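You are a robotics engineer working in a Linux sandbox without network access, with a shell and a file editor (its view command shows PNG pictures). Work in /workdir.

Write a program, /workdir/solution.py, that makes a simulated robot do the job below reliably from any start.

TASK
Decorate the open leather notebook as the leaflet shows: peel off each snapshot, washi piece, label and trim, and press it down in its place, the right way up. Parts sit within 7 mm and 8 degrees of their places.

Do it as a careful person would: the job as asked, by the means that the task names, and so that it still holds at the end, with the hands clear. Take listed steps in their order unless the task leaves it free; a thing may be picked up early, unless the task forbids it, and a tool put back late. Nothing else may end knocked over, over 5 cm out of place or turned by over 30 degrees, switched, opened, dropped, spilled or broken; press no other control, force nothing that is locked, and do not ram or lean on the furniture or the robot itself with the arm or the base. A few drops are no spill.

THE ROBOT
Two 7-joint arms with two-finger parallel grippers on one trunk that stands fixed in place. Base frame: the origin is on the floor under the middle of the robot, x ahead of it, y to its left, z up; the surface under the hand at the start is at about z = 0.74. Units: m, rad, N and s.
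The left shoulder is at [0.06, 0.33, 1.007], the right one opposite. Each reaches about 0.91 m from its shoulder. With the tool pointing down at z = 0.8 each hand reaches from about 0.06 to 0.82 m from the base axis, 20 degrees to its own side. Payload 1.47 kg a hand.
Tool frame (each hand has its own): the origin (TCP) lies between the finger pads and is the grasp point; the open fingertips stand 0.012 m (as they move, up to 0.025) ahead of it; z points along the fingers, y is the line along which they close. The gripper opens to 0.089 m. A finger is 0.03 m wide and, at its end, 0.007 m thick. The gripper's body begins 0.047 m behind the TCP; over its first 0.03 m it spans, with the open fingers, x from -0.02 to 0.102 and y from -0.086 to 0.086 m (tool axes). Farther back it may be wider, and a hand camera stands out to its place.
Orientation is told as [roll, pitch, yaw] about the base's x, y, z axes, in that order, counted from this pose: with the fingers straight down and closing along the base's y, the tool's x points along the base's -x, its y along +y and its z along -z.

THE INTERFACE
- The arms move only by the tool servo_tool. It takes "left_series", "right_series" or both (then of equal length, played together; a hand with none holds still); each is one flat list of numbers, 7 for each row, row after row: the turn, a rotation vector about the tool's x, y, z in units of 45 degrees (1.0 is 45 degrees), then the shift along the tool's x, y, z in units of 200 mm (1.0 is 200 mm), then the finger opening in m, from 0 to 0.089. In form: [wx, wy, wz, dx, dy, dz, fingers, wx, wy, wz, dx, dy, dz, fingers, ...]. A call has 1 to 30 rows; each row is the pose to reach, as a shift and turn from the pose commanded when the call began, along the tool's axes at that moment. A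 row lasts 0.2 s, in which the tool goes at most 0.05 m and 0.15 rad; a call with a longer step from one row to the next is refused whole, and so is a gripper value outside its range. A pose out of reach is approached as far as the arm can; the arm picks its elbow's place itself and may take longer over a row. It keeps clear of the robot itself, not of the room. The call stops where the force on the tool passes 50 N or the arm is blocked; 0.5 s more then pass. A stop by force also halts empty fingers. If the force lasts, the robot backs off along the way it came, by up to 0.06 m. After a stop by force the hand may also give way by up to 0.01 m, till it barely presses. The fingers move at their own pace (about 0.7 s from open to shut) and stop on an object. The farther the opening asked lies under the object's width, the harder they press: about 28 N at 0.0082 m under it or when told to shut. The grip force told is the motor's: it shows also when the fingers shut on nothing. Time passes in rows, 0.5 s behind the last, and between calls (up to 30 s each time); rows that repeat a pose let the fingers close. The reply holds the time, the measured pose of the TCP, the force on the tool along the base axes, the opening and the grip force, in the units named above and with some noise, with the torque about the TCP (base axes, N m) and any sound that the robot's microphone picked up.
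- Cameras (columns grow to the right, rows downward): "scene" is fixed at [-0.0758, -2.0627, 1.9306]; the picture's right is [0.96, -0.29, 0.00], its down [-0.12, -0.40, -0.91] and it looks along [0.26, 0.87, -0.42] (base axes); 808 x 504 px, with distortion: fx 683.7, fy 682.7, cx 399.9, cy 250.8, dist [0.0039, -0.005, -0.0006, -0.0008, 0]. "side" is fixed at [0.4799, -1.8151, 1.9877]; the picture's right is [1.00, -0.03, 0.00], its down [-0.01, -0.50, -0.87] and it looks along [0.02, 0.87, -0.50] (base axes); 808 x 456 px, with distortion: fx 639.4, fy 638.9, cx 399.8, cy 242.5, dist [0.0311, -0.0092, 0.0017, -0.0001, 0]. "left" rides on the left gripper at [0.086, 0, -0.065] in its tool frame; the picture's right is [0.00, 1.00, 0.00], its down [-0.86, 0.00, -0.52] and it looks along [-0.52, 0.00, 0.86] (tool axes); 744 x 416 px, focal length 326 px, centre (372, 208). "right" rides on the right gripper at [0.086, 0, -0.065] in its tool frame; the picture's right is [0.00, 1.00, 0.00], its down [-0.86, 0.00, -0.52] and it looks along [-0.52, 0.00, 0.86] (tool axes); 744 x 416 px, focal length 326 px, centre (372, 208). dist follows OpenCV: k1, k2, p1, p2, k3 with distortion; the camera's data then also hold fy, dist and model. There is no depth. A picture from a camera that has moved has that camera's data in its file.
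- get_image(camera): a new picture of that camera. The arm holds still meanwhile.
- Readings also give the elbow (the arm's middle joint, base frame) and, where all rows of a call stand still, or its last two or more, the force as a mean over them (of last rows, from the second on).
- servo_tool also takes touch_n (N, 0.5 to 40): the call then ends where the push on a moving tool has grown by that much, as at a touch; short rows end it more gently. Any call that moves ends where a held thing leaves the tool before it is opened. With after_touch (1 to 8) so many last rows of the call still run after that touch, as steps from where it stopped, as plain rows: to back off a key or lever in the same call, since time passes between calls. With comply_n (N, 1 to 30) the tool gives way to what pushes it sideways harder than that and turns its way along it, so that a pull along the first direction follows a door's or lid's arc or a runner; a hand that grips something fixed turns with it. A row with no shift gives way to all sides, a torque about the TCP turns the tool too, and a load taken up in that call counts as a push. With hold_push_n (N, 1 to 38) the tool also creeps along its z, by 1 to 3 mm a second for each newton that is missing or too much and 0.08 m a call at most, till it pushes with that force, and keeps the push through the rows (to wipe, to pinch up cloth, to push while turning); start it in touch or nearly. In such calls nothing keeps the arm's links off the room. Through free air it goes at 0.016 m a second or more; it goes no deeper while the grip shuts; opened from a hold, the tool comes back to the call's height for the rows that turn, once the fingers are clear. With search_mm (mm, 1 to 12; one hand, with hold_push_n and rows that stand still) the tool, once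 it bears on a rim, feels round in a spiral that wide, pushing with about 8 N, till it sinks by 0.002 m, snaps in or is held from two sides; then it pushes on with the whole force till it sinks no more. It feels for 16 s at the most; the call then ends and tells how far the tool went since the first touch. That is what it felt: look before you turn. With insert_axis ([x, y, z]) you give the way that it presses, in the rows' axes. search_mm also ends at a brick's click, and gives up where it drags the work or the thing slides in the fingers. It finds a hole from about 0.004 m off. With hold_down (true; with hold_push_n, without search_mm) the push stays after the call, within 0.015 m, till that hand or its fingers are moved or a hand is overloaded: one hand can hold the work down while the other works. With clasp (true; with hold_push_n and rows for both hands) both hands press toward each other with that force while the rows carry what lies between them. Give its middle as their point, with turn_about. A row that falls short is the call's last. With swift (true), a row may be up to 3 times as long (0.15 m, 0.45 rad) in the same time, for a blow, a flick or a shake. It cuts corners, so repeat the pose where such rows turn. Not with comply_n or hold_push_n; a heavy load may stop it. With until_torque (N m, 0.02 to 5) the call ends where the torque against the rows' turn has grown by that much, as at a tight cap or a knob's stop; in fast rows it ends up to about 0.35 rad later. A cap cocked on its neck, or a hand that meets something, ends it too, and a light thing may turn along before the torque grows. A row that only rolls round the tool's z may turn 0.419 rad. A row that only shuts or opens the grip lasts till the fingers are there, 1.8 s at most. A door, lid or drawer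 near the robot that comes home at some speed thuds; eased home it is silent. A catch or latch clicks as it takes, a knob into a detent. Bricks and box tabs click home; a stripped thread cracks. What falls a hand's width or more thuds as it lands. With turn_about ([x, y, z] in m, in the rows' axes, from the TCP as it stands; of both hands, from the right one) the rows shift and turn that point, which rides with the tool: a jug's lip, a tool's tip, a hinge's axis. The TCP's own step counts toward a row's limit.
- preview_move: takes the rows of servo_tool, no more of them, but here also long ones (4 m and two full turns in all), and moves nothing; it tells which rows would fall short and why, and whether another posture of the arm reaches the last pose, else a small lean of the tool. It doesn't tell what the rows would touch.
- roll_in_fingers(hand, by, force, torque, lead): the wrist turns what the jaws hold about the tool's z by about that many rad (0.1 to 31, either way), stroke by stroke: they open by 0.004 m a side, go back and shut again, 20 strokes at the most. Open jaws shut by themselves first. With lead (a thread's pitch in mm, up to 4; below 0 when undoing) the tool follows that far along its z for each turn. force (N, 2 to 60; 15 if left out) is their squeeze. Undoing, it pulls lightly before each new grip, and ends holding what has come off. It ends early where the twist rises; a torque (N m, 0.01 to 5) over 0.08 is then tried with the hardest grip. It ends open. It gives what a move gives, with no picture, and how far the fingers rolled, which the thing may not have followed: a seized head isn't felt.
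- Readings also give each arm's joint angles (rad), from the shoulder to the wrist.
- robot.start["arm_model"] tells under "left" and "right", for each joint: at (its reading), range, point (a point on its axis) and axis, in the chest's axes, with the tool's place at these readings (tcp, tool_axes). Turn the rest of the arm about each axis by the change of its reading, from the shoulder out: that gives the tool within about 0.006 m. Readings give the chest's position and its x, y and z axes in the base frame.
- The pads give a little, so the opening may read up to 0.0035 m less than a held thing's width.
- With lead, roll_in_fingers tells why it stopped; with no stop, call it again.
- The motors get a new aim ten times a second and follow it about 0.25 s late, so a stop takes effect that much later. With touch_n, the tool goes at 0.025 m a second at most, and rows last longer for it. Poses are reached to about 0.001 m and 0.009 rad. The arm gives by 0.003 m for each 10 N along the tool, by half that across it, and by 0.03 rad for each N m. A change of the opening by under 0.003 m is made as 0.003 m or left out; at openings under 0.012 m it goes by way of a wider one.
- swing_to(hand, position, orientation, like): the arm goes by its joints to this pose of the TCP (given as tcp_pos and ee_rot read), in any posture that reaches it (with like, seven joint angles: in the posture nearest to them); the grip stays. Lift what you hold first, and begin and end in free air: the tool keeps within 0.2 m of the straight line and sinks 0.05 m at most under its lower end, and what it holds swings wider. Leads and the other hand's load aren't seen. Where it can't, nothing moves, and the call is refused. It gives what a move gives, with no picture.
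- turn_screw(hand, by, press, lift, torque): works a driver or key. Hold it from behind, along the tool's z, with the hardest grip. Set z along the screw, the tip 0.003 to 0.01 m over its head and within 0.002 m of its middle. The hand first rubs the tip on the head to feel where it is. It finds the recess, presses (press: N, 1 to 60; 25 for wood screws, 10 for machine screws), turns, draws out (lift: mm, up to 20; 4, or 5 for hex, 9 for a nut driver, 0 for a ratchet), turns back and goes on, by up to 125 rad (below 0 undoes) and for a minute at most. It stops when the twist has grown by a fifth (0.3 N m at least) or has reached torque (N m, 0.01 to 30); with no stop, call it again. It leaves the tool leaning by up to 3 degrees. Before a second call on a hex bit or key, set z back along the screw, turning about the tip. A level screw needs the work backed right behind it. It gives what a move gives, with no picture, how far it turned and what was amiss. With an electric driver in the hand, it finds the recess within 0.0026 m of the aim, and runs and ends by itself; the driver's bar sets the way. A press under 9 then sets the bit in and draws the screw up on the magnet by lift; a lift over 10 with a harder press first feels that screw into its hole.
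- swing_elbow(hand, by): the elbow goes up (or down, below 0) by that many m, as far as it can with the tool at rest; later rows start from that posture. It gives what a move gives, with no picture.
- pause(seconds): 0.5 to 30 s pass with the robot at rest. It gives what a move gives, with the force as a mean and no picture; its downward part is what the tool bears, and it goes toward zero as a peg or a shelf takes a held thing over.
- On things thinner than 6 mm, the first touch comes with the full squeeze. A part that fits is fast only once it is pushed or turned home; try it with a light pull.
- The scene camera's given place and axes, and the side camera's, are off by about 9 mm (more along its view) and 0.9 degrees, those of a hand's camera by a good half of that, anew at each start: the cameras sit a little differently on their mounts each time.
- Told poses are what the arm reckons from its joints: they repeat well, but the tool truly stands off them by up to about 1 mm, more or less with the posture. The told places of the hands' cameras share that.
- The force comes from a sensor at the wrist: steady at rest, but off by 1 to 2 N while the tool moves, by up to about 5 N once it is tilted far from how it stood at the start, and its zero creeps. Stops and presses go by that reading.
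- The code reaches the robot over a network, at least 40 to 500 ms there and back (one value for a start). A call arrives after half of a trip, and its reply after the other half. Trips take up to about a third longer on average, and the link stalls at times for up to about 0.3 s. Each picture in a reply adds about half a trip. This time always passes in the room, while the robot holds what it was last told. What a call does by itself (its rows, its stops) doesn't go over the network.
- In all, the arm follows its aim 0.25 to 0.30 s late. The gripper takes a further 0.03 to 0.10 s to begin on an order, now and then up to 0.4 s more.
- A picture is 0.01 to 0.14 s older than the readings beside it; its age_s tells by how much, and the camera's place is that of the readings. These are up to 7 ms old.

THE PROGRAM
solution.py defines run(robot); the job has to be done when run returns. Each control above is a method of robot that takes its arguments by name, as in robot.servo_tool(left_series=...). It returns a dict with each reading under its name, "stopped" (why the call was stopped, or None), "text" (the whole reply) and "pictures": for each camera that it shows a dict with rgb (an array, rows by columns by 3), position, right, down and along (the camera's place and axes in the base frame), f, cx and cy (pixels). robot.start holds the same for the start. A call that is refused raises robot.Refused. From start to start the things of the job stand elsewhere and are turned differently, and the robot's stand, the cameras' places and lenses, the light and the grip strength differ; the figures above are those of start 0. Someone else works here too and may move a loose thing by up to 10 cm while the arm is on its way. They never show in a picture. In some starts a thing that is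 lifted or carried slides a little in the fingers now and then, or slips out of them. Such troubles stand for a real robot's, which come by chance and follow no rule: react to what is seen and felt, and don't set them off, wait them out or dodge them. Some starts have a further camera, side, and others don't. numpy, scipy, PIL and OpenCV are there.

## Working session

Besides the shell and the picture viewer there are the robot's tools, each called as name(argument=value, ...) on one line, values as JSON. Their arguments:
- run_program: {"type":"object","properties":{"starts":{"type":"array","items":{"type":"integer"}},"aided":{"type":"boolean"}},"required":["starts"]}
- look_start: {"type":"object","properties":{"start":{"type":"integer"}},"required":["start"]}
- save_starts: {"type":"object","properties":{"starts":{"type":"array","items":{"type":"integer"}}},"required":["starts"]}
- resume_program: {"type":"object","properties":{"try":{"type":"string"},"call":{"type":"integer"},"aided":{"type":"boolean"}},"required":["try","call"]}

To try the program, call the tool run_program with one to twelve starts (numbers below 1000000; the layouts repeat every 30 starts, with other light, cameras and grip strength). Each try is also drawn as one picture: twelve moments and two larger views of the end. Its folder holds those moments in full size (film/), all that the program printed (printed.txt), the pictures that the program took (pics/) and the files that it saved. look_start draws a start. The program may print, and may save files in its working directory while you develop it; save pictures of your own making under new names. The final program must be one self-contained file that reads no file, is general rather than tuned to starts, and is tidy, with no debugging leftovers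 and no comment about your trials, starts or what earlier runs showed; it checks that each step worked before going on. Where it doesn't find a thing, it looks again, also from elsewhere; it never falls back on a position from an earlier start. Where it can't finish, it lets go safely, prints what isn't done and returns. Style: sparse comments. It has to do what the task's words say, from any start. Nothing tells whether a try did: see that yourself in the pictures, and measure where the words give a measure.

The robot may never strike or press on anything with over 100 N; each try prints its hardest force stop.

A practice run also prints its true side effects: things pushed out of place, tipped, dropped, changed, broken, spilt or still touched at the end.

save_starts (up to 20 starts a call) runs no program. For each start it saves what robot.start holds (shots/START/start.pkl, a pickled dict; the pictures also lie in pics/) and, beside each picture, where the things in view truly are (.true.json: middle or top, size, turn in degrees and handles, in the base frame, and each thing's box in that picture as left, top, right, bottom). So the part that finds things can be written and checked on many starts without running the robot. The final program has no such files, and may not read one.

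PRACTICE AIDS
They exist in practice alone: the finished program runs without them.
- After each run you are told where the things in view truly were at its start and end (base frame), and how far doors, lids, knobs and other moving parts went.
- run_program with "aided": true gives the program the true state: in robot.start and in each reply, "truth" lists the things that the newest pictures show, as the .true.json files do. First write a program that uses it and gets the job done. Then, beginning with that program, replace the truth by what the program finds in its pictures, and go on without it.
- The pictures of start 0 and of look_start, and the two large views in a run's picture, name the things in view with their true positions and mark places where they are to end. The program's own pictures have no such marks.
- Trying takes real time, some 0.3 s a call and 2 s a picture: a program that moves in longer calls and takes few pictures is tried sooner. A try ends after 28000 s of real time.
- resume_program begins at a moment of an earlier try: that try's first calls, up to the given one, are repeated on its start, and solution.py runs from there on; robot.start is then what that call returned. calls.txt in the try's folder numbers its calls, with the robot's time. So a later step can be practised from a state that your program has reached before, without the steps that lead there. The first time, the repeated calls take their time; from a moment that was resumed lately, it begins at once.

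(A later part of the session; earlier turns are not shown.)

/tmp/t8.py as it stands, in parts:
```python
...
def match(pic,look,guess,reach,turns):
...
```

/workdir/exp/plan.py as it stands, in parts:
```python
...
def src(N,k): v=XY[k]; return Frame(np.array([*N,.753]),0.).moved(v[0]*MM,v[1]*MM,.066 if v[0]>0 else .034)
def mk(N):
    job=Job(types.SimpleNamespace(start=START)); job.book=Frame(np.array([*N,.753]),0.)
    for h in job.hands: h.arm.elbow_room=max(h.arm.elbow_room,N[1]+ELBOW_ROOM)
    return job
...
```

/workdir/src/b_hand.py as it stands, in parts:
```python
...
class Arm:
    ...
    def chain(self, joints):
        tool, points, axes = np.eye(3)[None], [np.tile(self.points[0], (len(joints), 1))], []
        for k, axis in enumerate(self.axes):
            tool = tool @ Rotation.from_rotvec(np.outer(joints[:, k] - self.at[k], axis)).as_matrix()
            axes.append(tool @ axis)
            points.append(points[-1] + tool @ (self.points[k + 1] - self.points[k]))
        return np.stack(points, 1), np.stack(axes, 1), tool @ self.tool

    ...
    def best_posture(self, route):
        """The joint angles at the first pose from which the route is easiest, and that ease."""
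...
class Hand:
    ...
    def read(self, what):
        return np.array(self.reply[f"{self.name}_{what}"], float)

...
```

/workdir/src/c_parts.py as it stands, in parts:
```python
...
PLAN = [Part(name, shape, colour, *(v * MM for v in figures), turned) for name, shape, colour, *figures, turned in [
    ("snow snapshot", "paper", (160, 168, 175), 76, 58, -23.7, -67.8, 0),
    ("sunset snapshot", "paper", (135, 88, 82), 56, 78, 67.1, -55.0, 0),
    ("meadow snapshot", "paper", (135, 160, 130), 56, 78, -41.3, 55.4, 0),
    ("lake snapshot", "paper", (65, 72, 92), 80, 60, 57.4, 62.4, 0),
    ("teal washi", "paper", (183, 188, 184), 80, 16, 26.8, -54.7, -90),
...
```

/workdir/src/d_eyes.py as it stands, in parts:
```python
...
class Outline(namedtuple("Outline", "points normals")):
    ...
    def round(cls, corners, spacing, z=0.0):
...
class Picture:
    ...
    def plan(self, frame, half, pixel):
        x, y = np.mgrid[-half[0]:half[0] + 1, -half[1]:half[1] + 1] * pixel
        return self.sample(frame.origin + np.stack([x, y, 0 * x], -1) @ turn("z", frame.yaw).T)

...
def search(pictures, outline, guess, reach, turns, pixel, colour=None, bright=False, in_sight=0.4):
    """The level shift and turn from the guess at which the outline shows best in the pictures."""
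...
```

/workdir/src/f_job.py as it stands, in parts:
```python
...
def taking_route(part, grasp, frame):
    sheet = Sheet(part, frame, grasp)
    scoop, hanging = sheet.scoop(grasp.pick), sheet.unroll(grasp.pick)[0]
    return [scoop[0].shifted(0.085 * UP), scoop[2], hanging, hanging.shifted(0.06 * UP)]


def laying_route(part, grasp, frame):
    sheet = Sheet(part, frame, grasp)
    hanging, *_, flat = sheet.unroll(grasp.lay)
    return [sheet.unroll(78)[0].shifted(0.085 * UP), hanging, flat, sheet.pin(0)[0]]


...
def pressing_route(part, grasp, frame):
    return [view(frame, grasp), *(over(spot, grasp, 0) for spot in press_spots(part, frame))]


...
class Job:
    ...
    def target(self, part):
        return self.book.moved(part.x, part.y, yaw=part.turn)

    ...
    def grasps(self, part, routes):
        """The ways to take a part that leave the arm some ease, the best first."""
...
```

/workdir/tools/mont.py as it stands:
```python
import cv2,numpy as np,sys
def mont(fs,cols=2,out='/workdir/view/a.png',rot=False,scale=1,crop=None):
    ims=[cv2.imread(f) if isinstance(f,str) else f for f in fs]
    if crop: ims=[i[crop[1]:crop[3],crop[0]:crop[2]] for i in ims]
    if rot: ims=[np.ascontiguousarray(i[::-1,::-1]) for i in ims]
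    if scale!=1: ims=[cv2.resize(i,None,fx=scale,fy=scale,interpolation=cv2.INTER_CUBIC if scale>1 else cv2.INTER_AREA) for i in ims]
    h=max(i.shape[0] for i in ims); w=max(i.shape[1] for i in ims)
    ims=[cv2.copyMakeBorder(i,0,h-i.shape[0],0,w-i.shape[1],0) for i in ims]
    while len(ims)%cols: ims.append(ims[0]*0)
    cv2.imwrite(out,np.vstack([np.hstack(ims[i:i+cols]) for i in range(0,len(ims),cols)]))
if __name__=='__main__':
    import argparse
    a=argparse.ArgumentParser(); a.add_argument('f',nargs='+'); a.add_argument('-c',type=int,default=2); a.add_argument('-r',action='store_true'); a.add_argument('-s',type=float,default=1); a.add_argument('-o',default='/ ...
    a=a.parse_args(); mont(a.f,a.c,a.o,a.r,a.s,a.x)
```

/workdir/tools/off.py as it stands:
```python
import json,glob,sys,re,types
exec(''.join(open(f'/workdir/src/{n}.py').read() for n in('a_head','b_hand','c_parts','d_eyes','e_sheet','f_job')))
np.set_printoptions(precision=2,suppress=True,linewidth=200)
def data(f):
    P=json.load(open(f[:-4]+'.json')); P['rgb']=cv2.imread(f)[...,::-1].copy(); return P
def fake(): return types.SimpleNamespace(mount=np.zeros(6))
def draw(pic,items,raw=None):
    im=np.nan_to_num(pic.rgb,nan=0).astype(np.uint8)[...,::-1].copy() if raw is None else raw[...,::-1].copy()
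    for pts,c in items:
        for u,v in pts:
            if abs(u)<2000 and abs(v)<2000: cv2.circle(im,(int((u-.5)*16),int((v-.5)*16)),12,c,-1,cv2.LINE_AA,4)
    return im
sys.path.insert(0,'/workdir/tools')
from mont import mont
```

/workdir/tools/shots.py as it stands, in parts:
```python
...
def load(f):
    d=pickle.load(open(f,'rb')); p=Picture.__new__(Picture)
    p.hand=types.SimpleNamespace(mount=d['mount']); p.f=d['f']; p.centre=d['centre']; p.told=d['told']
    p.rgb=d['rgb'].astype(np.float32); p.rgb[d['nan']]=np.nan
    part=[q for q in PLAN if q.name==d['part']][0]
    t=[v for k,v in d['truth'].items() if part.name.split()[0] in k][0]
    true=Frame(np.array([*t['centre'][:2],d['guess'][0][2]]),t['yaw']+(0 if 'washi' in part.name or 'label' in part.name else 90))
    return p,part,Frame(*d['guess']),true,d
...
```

```bash
cd /workdir && cat > tools/odd.py <<'E'
import sys,re,glob
for pat in sys.argv[1:]:
  for f in sorted(glob.glob(f'/workdir/runs/{pat}*/printed.txt')):
    print('==',f.split('/')[-2]); part=''
    for l in open(f):
        l=re.sub(' +',' ',l.rstrip()).replace('[ ','[').replace(' ]',']').replace('from guess','g')
        m=re.match(r'\[\d+s #\d+\] (\w+) \w+ (left|right) (.*)',l)
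        if m: part=m[1]+' '+m[2][0]+' '+m[3]; continue
        nums=lambda s:[float(x) for x in re.findall(r'-?\d+\.?\d*',s)]
        show=True
        if 'TRUE OFF' in l:
            n=nums(l.split('TRUE OFF')[1]); show=(n[0]**2+n[1]**2)**.5>3.5 or (abs(n[3])>3.5 and 'wax' not in part and 'mint' not in part) or 'NONE' in l
        elif ' onpage ' in l or ' flat ' in l:
            n=nums(l.split('] ',1)[1]); show='NONE' in l or (n[0]**2+n[1]**2)**.5>(5 if 'flat' in l else 3.5) or abs(n[3])>(5 if 'flat' in l else 3.5)
        elif 'pinpoint' in l: n=nums(l.split('pinpoint')[1]); show=n[0]<.36 or len(n)<4
        elif re.search(r'\] (peel|lay|press|carry|release) w',l):
            F=[nums(x) for x in re.findall(r'-?\d+,-?\d+,-?\d+',l)]; show=any(abs(x[2])>(30 if 'release' in l or 'press' in l else 13) or max(abs(x[0]),abs(x[1]))>9 for x in F)
        elif 'wiggle 3' in l or 'shelved 14 of 14' in l or 'All parts' in l: show=False
        elif 'spot_book True' in l: show=nums(l)[0]>60
        elif 'calibrated' in l: n=nums(l.split(']')[2]); show=n[0]<.8
        if show: print(' ',part,'|',l[:170])
E
python3 tools/odd.py 081
```

```text
== 081_start111
  snow l 90 -1 38 68 |  REFUSED swing_to 185.4 it found no way there; nothing moved
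  snow l 90 -1 38 68 |  REFUSED swing_to 188.4 it found no way there; nothing moved
  snow l 90 -1 38 68 |  REFUSED swing_to 188.4 it found no way there; nothing moved
  snow l 90 -1 38 68 |  REFUSED swing_to 188.4 it found no way there; nothing moved
  snow l 90 -1 38 68 |  REFUSED swing_to 188.4 it found no way there; nothing moved
  snow l 90 -1 38 68 |  REFUSED swing_to 188.4 it found no way there; nothing moved
  meadow l 270 1 38 68 |  REFUSED swing_to 290.6 it found no way there; nothing moved
  meadow l 270 1 38 68 |  REFUSED swing_to 290.6 it found no way there; nothing moved
  meadow l 270 1 38 68 |  REFUSED swing_to 290.6 it found no way there; nothing moved
  meadow l 270 1 38 68 |  [316s #164] onpage [-1. -4. 0.] 0.0 TRUE OFF [-0.6 -4.1 0.] 0.0
  meadow l 270 1 38 68 |  odd press [-8.5 6. 29.1] tip 0.2 cmd -12.0 [-1.4 -0.6 2.1 2.2 0.8 0.7 1.7]
  meadow l 270 1 38 68 |  [338s #174] onpage [-1. -4. 0.] 0.0 TRUE OFF [-0.6 -4.1 0.] 0.0
  teal l 270 1 38 68 |  REFUSED swing_to 441.5 it found no way there; nothing moved
  teal l 270 1 38 68 |  REFUSED swing_to 441.5 it found no way there; nothing moved
  teal l 270 1 38 68 |  REFUSED swing_to 441.5 it found no way there; nothing moved
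  teal l 270 1 38 68 |  REFUSED swing_to 444.0 it found no way there; nothing moved
  teal l 270 1 38 68 |  REFUSED swing_to 444.0 it found no way there; nothing moved
  teal l 270 1 38 68 |  REFUSED swing_to 444.0 it found no way there; nothing moved
  teal l 270 1 38 68 |  REFUSED swing_to 509.0 it found no way there; nothing moved
  teal l 270 1 38 68 |  REFUSED swing_to 512.5 it found no way there; nothing moved
  teal l 270 1 38 68 |  REFUSED swing_to 514.4 it found no way there; nothing moved
  teal l 270 1 38 68 |  REFUSED swing_to 514.4 it found no way there; nothing moved
  teal l 270 1 38 68 |  REFUSED swing_to 516.1 it found no way there; nothing moved
  teal l 270 1 38 68 |  REFUSED swing_to 516.1 it found no way there; nothing moved
  teal l 270 1 38 68 |  REFUSED swing_to 516.1 it found no way there; nothing moved
  teal l 270 1 38 68 | beige washi: the right hand does not reach its aim
  teal l 270 1 38 68 | Drawing back: the right hand does not reach its aim
  teal l 270 1 38 68 | [542s #292] spot_book True 0.67 [3. 3. 0.3] 0.0
  teal l 270 1 38 68 |  shelved 9 of 9 missing [] max err 2.2757547907978037
  teal l 270 1 38 68 |  REFUSED swing_to 559.3 it found no way there; nothing moved
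  teal l 270 1 38 68 |  REFUSED swing_to 561.4 it found no way there; nothing moved
  teal l 270 1 38 68 |  REFUSED swing_to 563.0 it found no way there; nothing moved
  teal l 270 1 38 68 |  REFUSED swing_to 564.3 it found no way there; nothing moved
  teal l 270 1 38 68 |  REFUSED swing_to 564.3 it found no way there; nothing moved
  teal l 270 1 38 68 |  REFUSED swing_to 564.3 it found no way there; nothing moved
  teal l 270 1 38 68 |  REFUSED swing_to 564.3 it found no way there; nothing moved
  teal l 270 1 38 68 |  REFUSED swing_to 564.3 it found no way there; nothing moved
  teal l 270 1 38 68 | beige washi: the right hand does not reach its aim
  teal l 270 1 38 68 | [584s #322] spot_book True 0.68 [3. 3. 0.3] 0.0
  teal l 270 1 38 68 |  shelved 9 of 9 missing [] max err 2.028930720315221
  teal l 270 1 38 68 |  REFUSED swing_to 603.0 it found no way there; nothing moved
  teal l 270 1 38 68 |  REFUSED swing_to 605.2 it found no way there; nothing moved
  teal l 270 1 38 68 |  REFUSED swing_to 606.7 it found no way there; nothing moved
  teal l 270 1 38 68 |  REFUSED swing_to 608.0 it found no way there; nothing moved
  teal l 270 1 38 68 |  REFUSED swing_to 608.0 it found no way there; nothing moved
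  teal l 270 1 38 68 |  REFUSED swing_to 608.0 it found no way there; nothing moved
  teal l 270 1 38 68 |  REFUSED swing_to 608.0 it found no way there; nothing moved
  teal l 270 1 38 68 |  REFUSED swing_to 608.0 it found no way there; nothing moved
  teal l 270 1 38 68 |  REFUSED swing_to 615.7 it found no way there; nothing moved
  teal l 270 1 38 68 |  REFUSED swing_to 619.2 it found no way there; nothing moved
  teal l 270 1 38 68 |  REFUSED swing_to 621.1 it found no way there; nothing moved
  teal l 270 1 38 68 |  REFUSED swing_to 622.6 it found no way there; nothing moved
  teal l 270 1 38 68 |  REFUSED swing_to 622.6 it found no way there; nothing moved
  teal l 270 1 38 68 |  REFUSED swing_to 622.6 it found no way there; nothing moved
  teal l 270 1 38 68 |  REFUSED swing_to 622.6 it found no way there; nothing moved
  teal l 270 1 38 68 |  REFUSED swing_to 622.6 it found no way there; nothing moved
  teal l 270 1 38 68 | beige washi: the right hand does not reach its aim
  teal l 270 1 38 68 | Drawing back: the right hand does not reach its aim
  teal l 270 1 38 68 | [648s #372] spot_book True 0.68 [3. 3. 0.3] 0.0
  teal l 270 1 38 68 |  shelved 9 of 9 missing [] max err 2.028930720315221
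  teal l 270 1 38 68 |  REFUSED swing_to 665.8 it found no way there; nothing moved
  teal l 270 1 38 68 |  REFUSED swing_to 667.9 it found no way there; nothing moved
  teal l 270 1 38 68 |  REFUSED swing_to 669.5 it found no way there; nothing moved
  teal l 270 1 38 68 |  REFUSED swing_to 670.8 it found no way there; nothing moved
  teal l 270 1 38 68 |  REFUSED swing_to 670.8 it found no way there; nothing moved
  teal l 270 1 38 68 |  REFUSED swing_to 670.8 it found no way there; nothing moved
  teal l 270 1 38 68 |  REFUSED swing_to 670.8 it found no way there; nothing moved
  teal l 270 1 38 68 |  REFUSED swing_to 670.8 it found no way there; nothing moved
  teal l 270 1 38 68 |  REFUSED swing_to 678.5 it found no way there; nothing moved
  teal l 270 1 38 68 |  REFUSED swing_to 682.1 it found no way there; nothing moved
  teal l 270 1 38 68 |  REFUSED swing_to 684.2 it found no way there; nothing moved
  teal l 270 1 38 68 |  REFUSED swing_to 685.7 it found no way there; nothing moved
  teal l 270 1 38 68 |  REFUSED swing_to 685.7 it found no way there; nothing moved
  teal l 270 1 38 68 |  REFUSED swing_to 685.7 it found no way there; nothing moved
  teal l 270 1 38 68 |  REFUSED swing_to 685.7 it found no way there; nothing moved
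  teal l 270 1 38 68 |  REFUSED swing_to 685.7 it found no way there; nothing moved
  teal l 270 1 38 68 | beige washi: the right hand does not reach its aim
  teal l 270 1 38 68 |  REFUSED swing_to 701.2 it found no way there; nothing moved
  teal l 270 1 38 68 |  REFUSED swing_to 704.1 it found no way there; nothing moved
  teal l 270 1 38 68 |  REFUSED swing_to 705.9 it found no way there; nothing moved
  teal l 270 1 38 68 |  REFUSED swing_to 707.3 it found no way there; nothing moved
  teal l 270 1 38 68 |  REFUSED swing_to 707.3 it found no way there; nothing moved
  blue l 270 1 62 74 |  STOP 713.1 stopped in row 2 (left hand): the arm was blocked (arm near the other arm); the commanded pose is now the measured one
  blue l 270 1 62 74 | blue washi: the left hand was stopped: stopped in row 2 (left hand): the arm was blocked (arm near the other arm); the commanded pose is now the measured one
  blue l 270 1 62 74 | [733s #439] spot_book True 0.68 [3. 3. 0.3] 0.0
  blue l 270 1 62 74 |  shelved 8 of 8 missing [] max err 1.6367833906289821
  blue l 90 -1 62 74 |  [814s #479] onpage [2. 3. 0.] 0.0 TRUE OFF [2.9 2.1 0.] -1.0
  blue l 90 -1 62 74 |  REFUSED swing_to 821.3 it found no way there; nothing moved
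  blue l 90 -1 62 74 |  REFUSED swing_to 821.3 it found no way there; nothing moved
  blue l 90 -1 62 74 |  REFUSED swing_to 824.0 it found no way there; nothing moved
  blue l 90 -1 62 74 |  REFUSED swing_to 824.0 it found no way there; nothing moved
  blue l 90 -1 62 74 |  REFUSED swing_to 826.1 it found no way there; nothing moved
  blue l 90 -1 62 74 |  REFUSED swing_to 826.1 it found no way there; nothing moved
  blue l 90 -1 62 74 |  REFUSED swing_to 826.1 it found no way there; nothing moved
  blue l 90 -1 62 74 |  REFUSED swing_to 826.1 it found no way there; nothing moved
  blue l 90 -1 62 74 |  REFUSED swing_to 826.1 it found no way there; nothing moved
  blue l 90 -1 62 74 | red washi: the left hand does not reach its aim
  blue l 90 -1 62 74 | [852s #507] spot_book True 0.67 [3. 3. 0.3] 0.0
  blue l 90 -1 62 74 |  shelved 7 of 7 missing [] max err 1.7114496392937844
  blue l 90 -1 62 74 |  REFUSED swing_to 867.1 it found no way there; nothing moved
  blue l 90 -1 62 74 |  REFUSED swing_to 869.4 it found no way there; nothing moved
  blue l 90 -1 62 74 |  REFUSED swing_to 870.9 it found no way there; nothing moved
  blue l 90 -1 62 74 |  REFUSED swing_to 872.5 it found no way there; nothing moved
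  blue l 90 -1 62 74 |  REFUSED swing_to 878.3 it found no way there; nothing moved
  blue l 90 -1 62 74 |  REFUSED swing_to 878.3 it found no way there; nothing moved
  blue l 90 -1 62 74 |  REFUSED swing_to 880.9 it found no way there; nothing moved
  blue l 90 -1 62 74 |  REFUSED swing_to 880.9 it found no way there; nothing moved
  blue l 90 -1 62 74 |  REFUSED swing_to 883.0 it found no way there; nothing moved
  blue l 90 -1 62 74 |  REFUSED swing_to 883.0 it found no way there; nothing moved
  blue l 90 -1 62 74 |  REFUSED swing_to 883.0 it found no way there; nothing moved
  blue l 90 -1 62 74 |  REFUSED swing_to 883.0 it found no way there; nothing moved
  blue l 90 -1 62 74 |  REFUSED swing_to 883.0 it found no way there; nothing moved
  blue l 90 -1 62 74 | red washi: the left hand does not reach its aim
  blue l 90 -1 62 74 | [910s #551] spot_book True 0.67 [3. 3. 0.3] 0.0
  blue l 90 -1 62 74 |  shelved 7 of 7 missing [] max err 1.7114496392937844
  blue l 90 -1 62 74 |  REFUSED swing_to 926.8 it found no way there; nothing moved
  blue l 90 -1 62 74 |  REFUSED swing_to 926.8 it found no way there; nothing moved
  blue l 90 -1 62 74 |  REFUSED swing_to 929.4 it found no way there; nothing moved
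  blue l 90 -1 62 74 |  REFUSED swing_to 929.4 it found no way there; nothing moved
  blue l 90 -1 62 74 |  REFUSED swing_to 929.4 it found no way there; nothing moved
  blue l 90 -1 62 74 |  REFUSED swing_to 931.8 it found no way there; nothing moved
  blue l 90 -1 62 74 |  REFUSED swing_to 931.8 it found no way there; nothing moved
  blue l 90 -1 62 74 |  REFUSED swing_to 931.8 it found no way there; nothing moved
  blue l 90 -1 62 74 |  REFUSED swing_to 933.8 it found no way there; nothing moved
  blue l 90 -1 62 74 |  REFUSED swing_to 933.8 it found no way there; nothing moved
  blue l 90 -1 62 74 |  REFUSED swing_to 933.8 it found no way there; nothing moved
  blue l 90 -1 62 74 |  REFUSED swing_to 933.8 it found no way there; nothing moved
  blue l 90 -1 62 74 |  REFUSED swing_to 933.8 it found no way there; nothing moved
  blue l 90 -1 62 74 |  REFUSED swing_to 943.5 it found no way there; nothing moved
  blue l 90 -1 62 74 |  REFUSED swing_to 946.4 it found no way there; nothing moved
  blue l 90 -1 62 74 |  REFUSED swing_to 948.0 it found no way there; nothing moved
  blue l 90 -1 62 74 |  REFUSED swing_to 949.3 it found no way there; nothing moved
  blue l 90 -1 62 74 |  REFUSED swing_to 956.0 it found no way there; nothing moved
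  blue l 90 -1 62 74 |  REFUSED swing_to 958.8 it found no way there; nothing moved
  blue l 90 -1 62 74 |  REFUSED swing_to 958.8 it found no way there; nothing moved
  blue l 90 -1 62 74 |  REFUSED swing_to 958.8 it found no way there; nothing moved
  blue l 90 -1 62 74 |  REFUSED swing_to 958.8 it found no way there; nothing moved
  blue l 90 -1 62 74 |  REFUSED swing_to 958.8 it found no way there; nothing moved
  red l 270 1 56 68 |  [992s #613] flat [-5. 3. 0.] 0.0
  red l 270 1 56 68 |  [1012s #624] onpage [3.5 -0.4 0.] 1.0 TRUE OFF [4.4 0.6 0.] 1.0
  red l 270 1 56 68 |  [1026s #631] onpage [3.5 -0.4 0.] 1.0 TRUE OFF [4.4 0.6 0.] 1.0
  pink r 90 -1 38 74 |  REFUSED swing_to 1052.6 it found no way there; nothing moved
  pink r 90 -1 38 74 |  REFUSED swing_to 1052.6 it found no way there; nothing moved
  pink r 90 -1 38 74 |  REFUSED swing_to 1052.6 it found no way there; nothing moved
  yellow r 270 1 38 68 |  [1171s #715] onpage [0.5 0.5 0.] -3.0 TRUE OFF [0.7 1.8 0.] -4.0
  mint r 180 0 90 90 | Not done: beige washi
  mint r 180 0 90 90 | END 1325.2 813 84.890144968 book (array([443.1, -46.8, 753.3]), np.float64(-0.9))
== 081_start115
  meadow l 270 1 38 74 |  [262s #148] onpage [4.5 -1. 0.] 0.0 TRUE OFF [4.3 -1.4 0.] 0.0
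  meadow l 270 1 38 74 |  [281s #156] press w 0.0 -10,3,25
  meadow l 270 1 38 74 |  [282s #158] onpage [5. -1. 0.] 0.0 TRUE OFF [4.3 -1.4 0.] 0.0
  teal r 270 1 62 74 |  STOP 393.8 stopped in row 4 (right hand): the force on the tool passed its limit at 50 N (the readings are from after the stop); the commanded pose is now the measured o
  teal r 270 1 62 74 | teal washi: the right hand was stopped: stopped in row 4 (right hand): the force on the tool passed its limit at 50 N (the readings are from after the stop); the commande
  teal r 270 1 62 74 | [412s #227] spot_book True 0.63 [-3. 0. -0.2] 0.0
  teal r 270 1 62 74 |  shelved 8 of 9 missing ['pink label'] max err 2.021785498685733
  beige l 270 1 68 74 |  ELBOW y 0.357 (room 0.540) q4 3.02
  beige l 270 1 68 74 |  REFUSED swing_to 506.3 it found no way there; nothing moved
  beige l 270 1 68 74 |  REFUSED swing_to 508.7 it found no way there; nothing moved
  beige l 270 1 68 74 |  REFUSED swing_to 508.7 it found no way there; nothing moved
  beige l 270 1 68 74 |  REFUSED swing_to 509.9 it found no way there; nothing moved
  beige l 270 1 68 74 |  REFUSED swing_to 509.9 it found no way there; nothing moved
  beige l 270 1 68 74 |  REFUSED swing_to 509.9 it found no way there; nothing moved
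  beige l 270 1 68 74 |  REFUSED swing_to 509.9 it found no way there; nothing moved
  beige l 270 1 68 74 |  REFUSED swing_to 510.9 it found no way there; nothing moved
  beige l 270 1 68 74 |  REFUSED swing_to 510.9 it found no way there; nothing moved
  beige l 270 1 68 74 |  REFUSED swing_to 510.9 it found no way there; nothing moved
  beige l 270 1 68 74 |  REFUSED swing_to 510.9 it found no way there; nothing moved
  beige l 270 1 68 74 |  REFUSED swing_to 518.0 it found no way there; nothing moved
  beige l 270 1 68 74 |  REFUSED swing_to 520.4 it found no way there; nothing moved
  beige l 270 1 68 74 |  REFUSED swing_to 520.4 it found no way there; nothing moved
  beige l 270 1 68 74 |  REFUSED swing_to 521.6 it found no way there; nothing moved
  beige l 270 1 68 74 |  REFUSED swing_to 521.6 it found no way there; nothing moved
  beige l 270 1 68 74 |  REFUSED swing_to 521.6 it found no way there; nothing moved
  beige l 270 1 68 74 |  REFUSED swing_to 521.6 it found no way there; nothing moved
  beige l 270 1 68 74 |  REFUSED swing_to 522.6 it found no way there; nothing moved
  beige l 270 1 68 74 |  REFUSED swing_to 522.6 it found no way there; nothing moved
  beige l 270 1 68 74 |  REFUSED swing_to 522.6 it found no way there; nothing moved
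  beige l 270 1 68 74 |  REFUSED swing_to 522.6 it found no way there; nothing moved
  red l 270 1 38 68 | [648s #386] spot_book True 0.64 [-3. 0. -0.2] 0.0
  red l 270 1 38 68 |  shelved 6 of 6 missing [] max err 2.2416771852111186
  pink l 270 1 38 68 |  [691s #410] flat NONE
  yellow l 270 1 38 68 |  [746s #447] flat [-1.8 -4.7 0.] 16.0
  yellow l 270 1 38 68 |  [754s #452] flat [0.5 6. 0.] -10.0
  yellow l 270 1 38 68 |  [769s #463] onpage [2.3 -3.2 0.] -4.0 TRUE OFF [3.2 -1.9 0.] -3.0
  yellow l 270 1 38 68 |  [781s #470] onpage [2.3 -3.2 0.] -4.0 TRUE OFF [3.2 -1.9 0.] -3.0
  gold l -18 0 90 90 |  [836s #515] pinpoint 0.57 g [1. -2.5 0.] 0.0 err [-0.4 0. -0.2] 0.5 TRUE OFF [1.4 -3.4 0.] 0.0
  mint l 0 0 90 90 | END 901.9 564 67.333258355 book (array([497.5, 146.4, 752.8]), np.float64(0.5))
== 081_start80
  sunset l 270 1 38 68 |  [198s #104] release w 24.5 -5,2,13 -8,3,19 -12,4,27 1,1,8
  lake l 270 1 38 68 |  [364s #186] press w 0.0 -11,0,25
  teal r 270 1 50 74 |  REFUSED swing_to 438.5 it found no way there; nothing moved
  teal r 270 1 50 74 |  REFUSED swing_to 440.7 it found no way there; nothing moved
  teal r 270 1 50 74 |  REFUSED swing_to 442.1 it found no way there; nothing moved
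  teal r 270 1 50 74 |  REFUSED swing_to 442.1 it found no way there; nothing moved
  teal r 270 1 50 74 |  REFUSED swing_to 443.5 it found no way there; nothing moved
  teal r 270 1 50 74 |  REFUSED swing_to 443.5 it found no way there; nothing moved
  beige l 270 1 68 74 |  [496s #259] press w 0.0 -10,5,27
  beige l 270 1 68 74 |  ELBOW y 0.353 (room 0.484) q4 3.04
  beige l 270 1 68 74 |  REFUSED swing_to 503.9 it found no way there; nothing moved
  beige l 270 1 68 74 |  REFUSED swing_to 506.6 it found no way there; nothing moved
  beige l 270 1 68 74 |  REFUSED swing_to 506.6 it found no way there; nothing moved
  beige l 270 1 68 74 |  REFUSED swing_to 506.6 it found no way there; nothing moved
  beige l 270 1 68 74 |  REFUSED swing_to 508.4 it found no way there; nothing moved
  beige l 270 1 68 74 |  REFUSED swing_to 508.4 it found no way there; nothing moved
  beige l 270 1 68 74 |  REFUSED swing_to 508.4 it found no way there; nothing moved
  beige l 270 1 68 74 |  REFUSED swing_to 508.4 it found no way there; nothing moved
  beige l 270 1 68 74 |  REFUSED swing_to 508.4 it found no way there; nothing moved
  beige l 270 1 68 74 | blue washi: the left hand does not reach its aim
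  beige l 270 1 68 74 | [532s #288] spot_book True 0.67 [3. -2.1 -0.3] -1.0
  beige l 270 1 68 74 |  shelved 8 of 8 missing [] max err 2.8069980077944066
  beige l 270 1 68 74 |  REFUSED swing_to 547.2 it found no way there; nothing moved
  beige l 270 1 68 74 |  REFUSED swing_to 549.9 it found no way there; nothing moved
  beige l 270 1 68 74 |  REFUSED swing_to 549.9 it found no way there; nothing moved
  beige l 270 1 68 74 |  REFUSED swing_to 549.9 it found no way there; nothing moved
  beige l 270 1 68 74 |  REFUSED swing_to 551.6 it found no way there; nothing moved
  beige l 270 1 68 74 |  REFUSED swing_to 551.6 it found no way there; nothing moved
  beige l 270 1 68 74 |  REFUSED swing_to 551.6 it found no way there; nothing moved
  beige l 270 1 68 74 |  REFUSED swing_to 551.6 it found no way there; nothing moved
  beige l 270 1 68 74 |  REFUSED swing_to 551.6 it found no way there; nothing moved
  beige l 270 1 68 74 | blue washi: the left hand does not reach its aim
  beige l 270 1 68 74 | [575s #318] spot_book True 0.68 [3. 1.9 -0.3] -1.0
  beige l 270 1 68 74 |  shelved 8 of 8 missing [] max err 3.949095256832848
  beige l 270 1 68 74 |  REFUSED swing_to 591.0 it found no way there; nothing moved
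  beige l 270 1 68 74 |  REFUSED swing_to 593.7 it found no way there; nothing moved
  beige l 270 1 68 74 |  REFUSED swing_to 593.7 it found no way there; nothing moved
  beige l 270 1 68 74 |  REFUSED swing_to 593.7 it found no way there; nothing moved
  beige l 270 1 68 74 |  REFUSED swing_to 595.4 it found no way there; nothing moved
  beige l 270 1 68 74 |  REFUSED swing_to 595.4 it found no way there; nothing moved
  beige l 270 1 68 74 |  REFUSED swing_to 595.4 it found no way there; nothing moved
  beige l 270 1 68 74 |  REFUSED swing_to 595.4 it found no way there; nothing moved
  beige l 270 1 68 74 |  REFUSED swing_to 595.4 it found no way there; nothing moved
  beige l 270 1 68 74 |  REFUSED swing_to 604.2 it found no way there; nothing moved
  beige l 270 1 68 74 |  REFUSED swing_to 606.9 it found no way there; nothing moved
  beige l 270 1 68 74 |  REFUSED swing_to 606.9 it found no way there; nothing moved
  beige l 270 1 68 74 |  REFUSED swing_to 606.9 it found no way there; nothing moved
  beige l 270 1 68 74 |  REFUSED swing_to 608.6 it found no way there; nothing moved
  beige l 270 1 68 74 |  REFUSED swing_to 608.6 it found no way there; nothing moved
  beige l 270 1 68 74 |  REFUSED swing_to 608.6 it found no way there; nothing moved
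  beige l 270 1 68 74 |  REFUSED swing_to 608.6 it found no way there; nothing moved
  beige l 270 1 68 74 |  REFUSED swing_to 608.6 it found no way there; nothing moved
  blue l 90 -1 38 68 |  REFUSED swing_to 681.6 it found no way there; nothing moved
  blue l 90 -1 38 68 |  REFUSED swing_to 684.3 it found no way there; nothing moved
  blue l 90 -1 38 68 |  REFUSED swing_to 684.3 it found no way there; nothing moved
  blue l 90 -1 38 68 |  REFUSED swing_to 685.9 it found no way there; nothing moved
  blue l 90 -1 38 68 |  REFUSED swing_to 685.9 it found no way there; nothing moved
  blue l 90 -1 38 68 |  REFUSED swing_to 685.9 it found no way there; nothing moved
  blue l 90 -1 38 68 |  REFUSED swing_to 685.9 it found no way there; nothing moved
  blue l 90 -1 38 68 |  REFUSED swing_to 687.6 it found no way there; nothing moved
  blue l 90 -1 38 68 |  REFUSED swing_to 687.6 it found no way there; nothing moved
  blue l 90 -1 38 68 |  REFUSED swing_to 687.6 it found no way there; nothing moved
  blue l 90 -1 38 68 |  REFUSED swing_to 687.6 it found no way there; nothing moved
  blue l 90 -1 38 68 |  REFUSED swing_to 695.9 it found no way there; nothing moved
  blue l 90 -1 38 68 |  REFUSED swing_to 698.6 it found no way there; nothing moved
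  blue l 90 -1 38 68 |  REFUSED swing_to 698.6 it found no way there; nothing moved
  blue l 90 -1 38 68 |  REFUSED swing_to 700.2 it found no way there; nothing moved
  blue l 90 -1 38 68 |  REFUSED swing_to 700.2 it found no way there; nothing moved
  blue l 90 -1 38 68 |  REFUSED swing_to 700.2 it found no way there; nothing moved
  blue l 90 -1 38 68 |  REFUSED swing_to 700.2 it found no way there; nothing moved
  blue l 90 -1 38 68 |  REFUSED swing_to 702.0 it found no way there; nothing moved
  blue l 90 -1 38 68 |  REFUSED swing_to 702.0 it found no way there; nothing moved
  blue l 90 -1 38 68 |  REFUSED swing_to 702.0 it found no way there; nothing moved
  blue l 90 -1 38 68 |  REFUSED swing_to 702.0 it found no way there; nothing moved
  red r 270 1 38 68 |  REFUSED swing_to 732.1 it found no way there; nothing moved
  red r 270 1 38 68 |  REFUSED swing_to 732.1 it found no way there; nothing moved
  red r 270 1 38 68 |  REFUSED swing_to 732.1 it found no way there; nothing moved
  red r 270 1 38 68 |  REFUSED swing_to 734.6 it found no way there; nothing moved
  red r 270 1 38 68 |  REFUSED swing_to 734.6 it found no way there; nothing moved
  red r 270 1 38 68 |  REFUSED swing_to 734.6 it found no way there; nothing moved
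  yellow l 270 1 38 68 |  [874s #527] book True 0.13 [491.4 106.3] 0.7 err [1.4 -2.8 -0.3] -0.3
  yellow l 270 1 38 68 |  [882s #532] book True 0.12 [490.8 106.] 0.7 err [0.7 -3. -0.3] -0.3
  purple l 0 0 90 90 |  [1006s #620] pinpoint 0.46 g [-0.1 -1.5 0.] 6.0 err [-0. -0.9 -0.3] -0.2 TRUE OFF [-1. -1.4 0.] 6.0
  mint l 0 0 90 90 | END 1063.1 661 72.10508912 book (array([491. , 109.2, 752.7]), np.float64(0.6))
== 081_start99
  beige l 270 1 62 74 |  [518s #236] book True 0.32 [596.6 149.8] -0.1 err [3.6 -0.2 1.2] -0.1
  blue l 270 1 38 68 |  REFUSED swing_to 576.1 it found no way there; nothing moved
  blue l 270 1 38 68 |  REFUSED swing_to 576.1 it found no way there; nothing moved
  blue l 270 1 38 68 |  REFUSED swing_to 576.1 it found no way there; nothing moved
  blue l 270 1 38 68 |  REFUSED swing_to 579.1 it found no way there; nothing moved
  blue l 270 1 38 68 |  REFUSED swing_to 579.1 it found no way there; nothing moved
  blue l 270 1 38 68 |  REFUSED swing_to 579.1 it found no way there; nothing moved
  red l 270 1 38 68 |  REFUSED swing_to 650.7 it found no way there; nothing moved
  red l 270 1 38 68 |  REFUSED swing_to 650.7 it found no way there; nothing moved
  red l 270 1 38 68 |  REFUSED swing_to 650.7 it found no way there; nothing moved
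  red l 270 1 38 68 |  REFUSED swing_to 653.7 it found no way there; nothing moved
  red l 270 1 38 68 |  REFUSED swing_to 653.7 it found no way there; nothing moved
  red l 270 1 38 68 |  REFUSED swing_to 653.7 it found no way there; nothing moved
  red l 270 1 38 68 |  [694s #332] onpage [2. 2. 0.] 1.0 TRUE OFF [2.2 3.5 0.] 1.0
  pink l 270 1 38 68 |  [733s #352] flat NONE
  mint r 180 0 90 90 | END 963.7 484 59.695852723 book (array([594.7, 149.7, 754.2]), np.float64(0.1))
```

```bash
cd /workdir && grep -n "swing" runs/081_start111/calls.txt | sed -n '28,34p' | cut -c1-300; python3 - <<'E'
import pickle,numpy as np
np.set_printoptions(precision=3,suppress=True,linewidth=200)
s=pickle.load(open('/workdir/shots/0/start.pkl','rb'))
m=s['arm_model']['left']; print(np.array(m['range']).T)
E
sed -i "s/        if show: print/        if 'REFUSED' in l: ref=globals().get('ref',0)+1; continue\n        if show and globals().get('ref'): l+=f' (ref {ref})'; ref=0\n        if show: print/" tools/odd.py; cat exp/plan.py | head -40; cat exp/plan8.py
```

```text
202:202 419.3 s swing_to
203:203 421.5 s swing_to
204:204 425.1 s swing_to
215:215 444.0 s swing_to
216:216 446.3 s swing_to
217:217 448.8 s swing_to
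218:218 450.6 s swing_to
[[-3.054 -2.025 -3.054 -0.052 -3.054 -1.658 -3.054]
 [ 3.054  2.059  3.054  3.159  3.054  3.107  3.054]]
exec(open('/workdir/tools/off.py').read())
import pickle,time
START=pickle.load(open('/workdir/shots/0/start.pkl','rb'))
XY=dict(lake=(58,297),meadow=(46,192),sunset=(46,-192),snow=(56,-297),yellow=(45,382),pink=(45,-382),beige=(-92,215),teal=(-92,165),red=(-92,-165),blue=(-92,-215),wax=(-103,290),gold=(-102,360),purple=(-103,-290),mint=(-103,-360))
NS=[(.44,-.05),(.44,0),(.44,.05),(.44,.1),(.49,-.05),(.49,0),(.49,.05),(.49,.1),(.49,.15),(.54,-.05),(.54,.05),(.54,.1),(.59,0),(.59,.05),(.59,.1),(.59,.15)]
def src(N,k): v=XY[k]; return Frame(np.array([*N,.753]),0.).moved(v[0]*MM,v[1]*MM,.066 if v[0]>0 else .034)
def mk(N):
    job=Job(types.SimpleNamespace(start=START)); job.book=Frame(np.array([*N,.753]),0.)
    for h in job.hands: h.arm.elbow_room=max(h.arm.elbow_room,N[1]+ELBOW_ROOM)
    return job
if __name__=='__main__':
  for N in [NS[int(i)] for i in sys.argv[1:]] or NS:
    job=mk(N); out=[]; t=time.time()
    for p in PLAN:
        s=src(N,p.name.split()[0]); T=job.target(p)
        routes=lambda g:[taking_route(p,g,s),laying_route(p,g,T),pressing_route(p,g,T)]
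        gs=job.grasps(p,routes)
        out.append(p.name[:2]+':'+('NONE' if not gs else f'{gs[0].hand.name[0].upper()}{gs[0].yaw}/{gs[0].pick}'.replace('/90','')+'(%.1f)'%min(gs[0].hand.arm.best_posture(r)[1] for r in routes(gs[0]))))
    print(N,*out,round(time.time()-t),flush=True)
exec(open('/workdir/exp/plan.py').read().split("if __name__")[0])
for N in NS[int(sys.argv[1])::2]:
    job=mk(N); out=[]
    for p in PLAN[:10]:
        s=src(N,p.name.split()[0]); T=job.target(p)
        routes=lambda g:[taking_route(p,g,s),laying_route(p,g,T),pressing_route(p,g,T)]
        gs=job.grasps(p,routes)
        out.append(p.name[:2]+':'+('NONE' if not gs else f'{gs[0].hand.name[0].upper()}{gs[0].pick}/{gs[0].lay}'+'(%.1f)'%min(gs[0].hand.arm.best_posture(r)[1] for r in routes(gs[0]))).replace('38/68','').replace('(1.0)',''))
    print(N,*out,flush=True)
```

View /workdir/runs/081_start111/film.png

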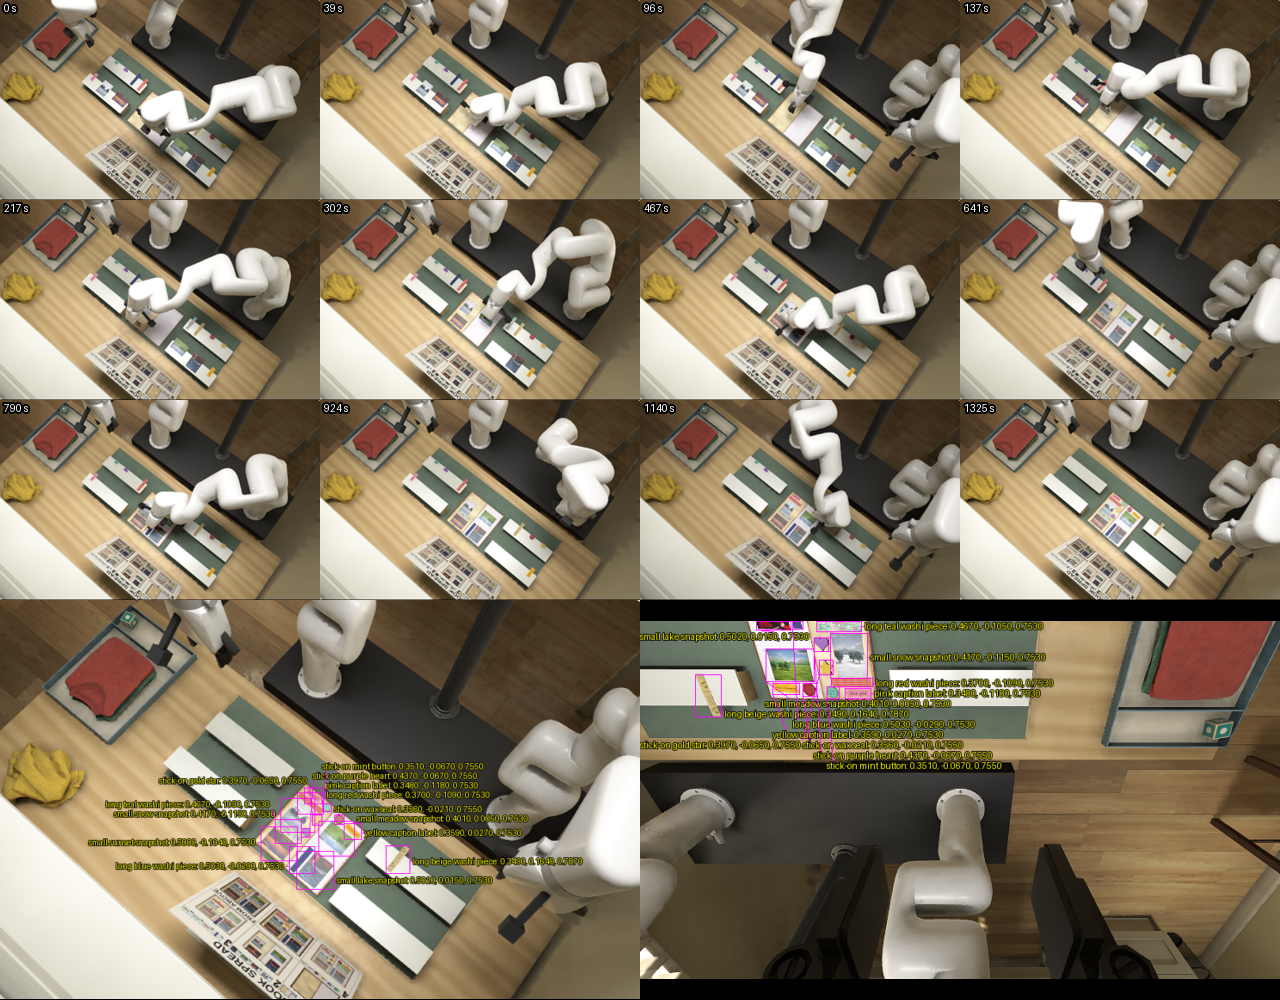

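```bash
cd /workdir && cat > exp/sw2.py <<'E'
exec(open('/workdir/exp/plan.py').read().split("if __name__")[0])
for N,ks in [((.44,-.05),(0,1,2,4,5,6,7,8)),((.49,.1),(5,6,7,8)),((.49,.15),(6,7)),((.59,.15),(6,7,8))]:
    job=mk(N)
    for k in ks:
        p=PLAN[k]; s=src(N,p.name.split()[0]); T=job.target(p)
        routes=lambda g:[taking_route(p,g,s),laying_route(p,g,T),pressing_route(p,g,T)]
        g=job.grasps(p,routes)[0]
        for r,tag in zip(routes(g)[:1],'tl'):
            q,e=g.hand.arm.best_posture(r); P,_,T_=g.hand.arm.chain(q[None]); P=P[0]
            print(N,p.name[:4],tag,g.hand.name[0],*g[1:],q.round(1),'%.2f'%e,'el',P[2],P[3],'wr',P[5],'heel',P[7]-.27*T_[0,:,2])
E
python3 exp/sw2.py | sed 's/  */ /g; s/\[ /[/g'; python3 - <<'E'
import pickle,numpy as np
np.set_printoptions(precision=3,suppress=True,linewidth=200)
s=pickle.load(open('/workdir/shots/0/start.pkl','rb'))
m=s['arm_model']['left']; print(np.array(m['point'])+s['chest position'])
E
cat runs/079*/printed.txt | cut -c1-200 | head -20
```

```text
(0.44, -0.05) snow t l 90 -1 38 68 [1.5 1.1 -0.5 0.9 -0.5 1. -0. ] 0.52 el [0.08 0.08 1.15] [0.11 0.05 1.11] wr [0.23 -0.27 1.08] heel [0.22 -0.35 1.1 ]
(0.44, -0.05) suns t l 270 1 38 68 [-1. -1.3 1.7 1.6 0.6 0.7 2.5] 0.86 el [-0.09 0.09 1.08] [-0.04 0.06 1.08] wr [0.21 -0.18 1.05] heel [0.22 -0.24 1.1 ]
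(0.44, -0.05) mead t l 270 1 38 68 [-0.6 -0.6 1.5 2.6 2.3 -0.2 0.3] 0.92 el [-0.08 0.24 1.25] [-0.05 0.19 1.25] wr [0.22 0.07 1.06] heel [0.22 0.14 1.1 ]
(0.44, -0.05) teal t l 270 1 38 68 [-0.1 -0.5 1.7 2.7 2.3 -0.6 0.7] 0.71 el [-0.08 0.32 1.26] [-0.08 0.26 1.26] wr [0.05 0.06 1.01] heel [0.07 0.12 1.07]
(0.44, -0.05) beig t r 270 1 38 68 [1.6 0.3 -0.1 2. -1.1 1. 0.6] 1.00 el [0.06 -0.24 1.29] [0.07 -0.19 1.27] wr [0.11 0.1 1.08] heel [0.07 0.16 1.07]
(0.44, -0.05) blue t l 270 1 62 74 [2.2 1.1 -1.4 1.5 0.8 1.1 2.4] 1.00 el [-0.1 0.11 1.13] [-0.06 0.08 1.12] wr [0.15 -0.21 1.1 ] heel [0.18 -0.26 1.15]
(0.44, -0.05) red t l 270 1 50 74 [-0.7 -1.4 1.6 1.8 0.9 1. 2.4] 0.68 el [-0.17 0.15 1.06] [-0.13 0.11 1.06] wr [0.09 -0.16 1.06] heel [0.12 -0.21 1.11]
(0.44, -0.05) pink t r 90 -1 38 74 [0.2 -0.5 -0.4 2.7 2.3 0. -1. ] 0.59 el [-0.08 -0.36 1.26] [-0.04 -0.37 1.29] wr [0.28 -0.39 1.13] heel [0.22 -0.43 1.1 ]
(0.49, 0.1) beig t l 270 1 68 74 [-1. -1.4 1. 2.9 1.3 1.3 0.8] 0.12 el [-0.1 0.09 1.05] [-0.06 0.07 1.07] wr [0.23 0.26 1.12] heel [0.27 0.32 1.16]
(0.49, 0.1) blue t l 270 1 38 68 [-0.5 -1.3 1.7 2.3 0.7 0.6 2.4] 1.00 el [-0.19 0.2 1.09] [-0.17 0.15 1.08] wr [0.11 -0.06 1.01] heel [0.12 -0.11 1.07]
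(0.49, 0.1) red t l 270 1 38 68 [-0.4 -1.3 1.6 2.4 0.8 0.5 2.3] 1.00 el [-0.2 0.23 1.09] [-0.18 0.18 1.09] wr [0.1 -0.01 1.01] heel [0.12 -0.06 1.07]
(0.49, 0.1) pink t l 270 1 38 68 [-1.3 -1.3 1.8 1.3 0.6 0.8 2.5] 0.70 el [-0.02 0.06 1.08] [0.03 0.04 1.07] wr [0.26 -0.22 1.05] heel [0.27 -0.28 1.1 ]
(0.49, 0.15) blue t l 270 1 38 68 [-0.4 -1.3 1.6 2.4 0.8 0.5 2.3] 1.00 el [-0.2 0.23 1.09] [-0.18 0.18 1.09] wr [0.1 -0.01 1.01] heel [0.12 -0.06 1.07]
(0.49, 0.15) red t l 270 1 38 68 [2. -0.1 -0.7 2.5 -1.4 0.9 -2.5] 0.96 el [0.07 0.36 1.3 ] [0.09 0.31 1.3 ] wr [0.17 0.04 1.09] heel [0.12 -0.01 1.07]
(0.59, 0.15) blue t l 270 1 38 68 [1. 0.6 0.4 1.9 1.7 -1. 0.7] 1.00 el [0.15 0.2 1.25] [0.16 0.15 1.22] wr [0.21 -0.12 1.01] heel [0.22 -0.06 1.07]
(0.59, 0.15) red t l 270 1 38 68 [0.8 0.5 0.4 2.1 1.6 -1. 0.8] 1.00 el [0.15 0.23 1.27] [0.16 0.19 1.25] wr [0.2 -0.07 1.01] heel [0.22 -0.01 1.07]
(0.59, 0.15) pink t l 270 1 38 68 [-1.5 -1.2 1.9 1.3 0.5 0.6 2.4] 0.90 el [0.04 0.05 1.1 ] [0.09 0.04 1.09] wr [0.36 -0.17 1.04] heel [0.37 -0.23 1.1 ]
[[0.06  0.33  1.007]
 [0.06  0.33  1.007]
 [0.025 0.36  1.296]
 [0.071 0.336 1.304]
 [0.376 0.172 1.247]
 [0.376 0.172 1.247]
 [0.443 0.135 1.15 ]]
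ready [ 0.7 -0.2 -0.2  2.1 -0.   1.2 -2.6] > [ 0.4 -0.4  0.   2.3  0.   1.3  0.4] ok0.00
to [ 0.4 -0.4  0.   2.3 -0.   1.3  0.4] > [ 0.1 -0.5  0.   2.7  1.9  0.   2.8] ok0.03
back [ 0.1 -0.5 -0.   2.7  1.9 -0.   2.8] > [ 0.4 -0.4  0.   2.3  0.   1.3  0.4] ok0.02
to [ 0.3 -0.4  0.   2.3  0.   1.3  0.4] > [ 0.4  0.2 -1.1  2.4 -1.2 -0.7  2.4] ok0.08
back [ 0.3  0.2 -1.   2.4 -1.2 -0.7  2.4] > [ 0.4 -0.4  0.   2.3  0.   1.3  0.4] ok0.01
to [ 0.4 -0.4 -0.   2.3 -0.   1.3  0.4] > [-0.8 -0.9  1.7  2.2  0.2  0.3  2.5] ok0.01
back [-0.8 -0.9  1.7  2.2  0.2  0.3  2.5] > [ 0.4 -0.4  0.   2.3  0.   1.3  0.4] ok0.00
to [ 0.4 -0.4 -0.   2.3  0.   1.3  0.4] > [-0.7 -0.9  1.6  2.2  0.2  0.4  2.6] ok0.04
back [-0.7 -0.9  1.6  2.2  0.2  0.4  2.6] > [ 0.4 -0.4  0.   2.3  0.   1.3  0.4] ok0.01
to [ 0.4 -0.4 -0.   2.3 -0.   1.3  0.4] > [ 1.3  1.  -0.4  1.  -0.6  0.8 -0.2] ok0.03
back [ 1.3  1.  -0.4  1.  -0.6  0.8 -0.2] > [ 0.4 -0.4  0.   2.3  0.   1.3  0.4] ok0.02
to [ 0.4 -0.4 -0.   2.3 -0.   1.3  0.4] > [ 0.6  0.   0.7  2.2 -1.1  1.1 -2.7] ok0.12
back [ 0.7  0.   0.6  2.2 -1.1  1.1 -2.7] > [ 0.4 -0.4  0.   2.3  0.   1.3  0.4] ok0.01
to [ 0.4 -0.4  0.   2.3  0.   1.3  0.4] > [-0.1 -0.4 -0.2  2.7  1.8  0.2 -0.5] ok0.01
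back [-0.1 -0.4 -0.2  2.7  1.8  0.2 -0.5] > [ 0.4 -0.4  0.   2.3  0.   1.3  0.4] ok0.01
to [ 0.4 -0.4 -0.   2.3 -0.   1.3  0.4] > [-1.3 -0.9  1.4  2.5  2.   0.5  0.3] ok0.04
back [-1.3 -0.9  1.4  2.5  2.   0.5  0.3] > [ 0.4 -0.4  0.   2.3  0.   1.3  0.4] ok0.01
```

```bash
cd /workdir && python3 tools/mont.py start0/pics/000_scene.png start0/pics/000_side.png -c 2 -s 1.0; cat start0/pics/000_scene.json | head -c 600
```

```text
{"position": [-0.0758, -2.0627, 1.9306], "right": [0.9584, -0.2855, 0.0], "down": [-0.1188, -0.3988, -0.9093], "along": [0.2596, 0.8715, -0.4161], "f": 683.7, "cx": 399.9, "cy": 250.8, "fy": 682.7, "dist": [0.0039, -0.005, -0.0006, -0.0008, 0], "model": "radial", "age_s": 0.044}
```

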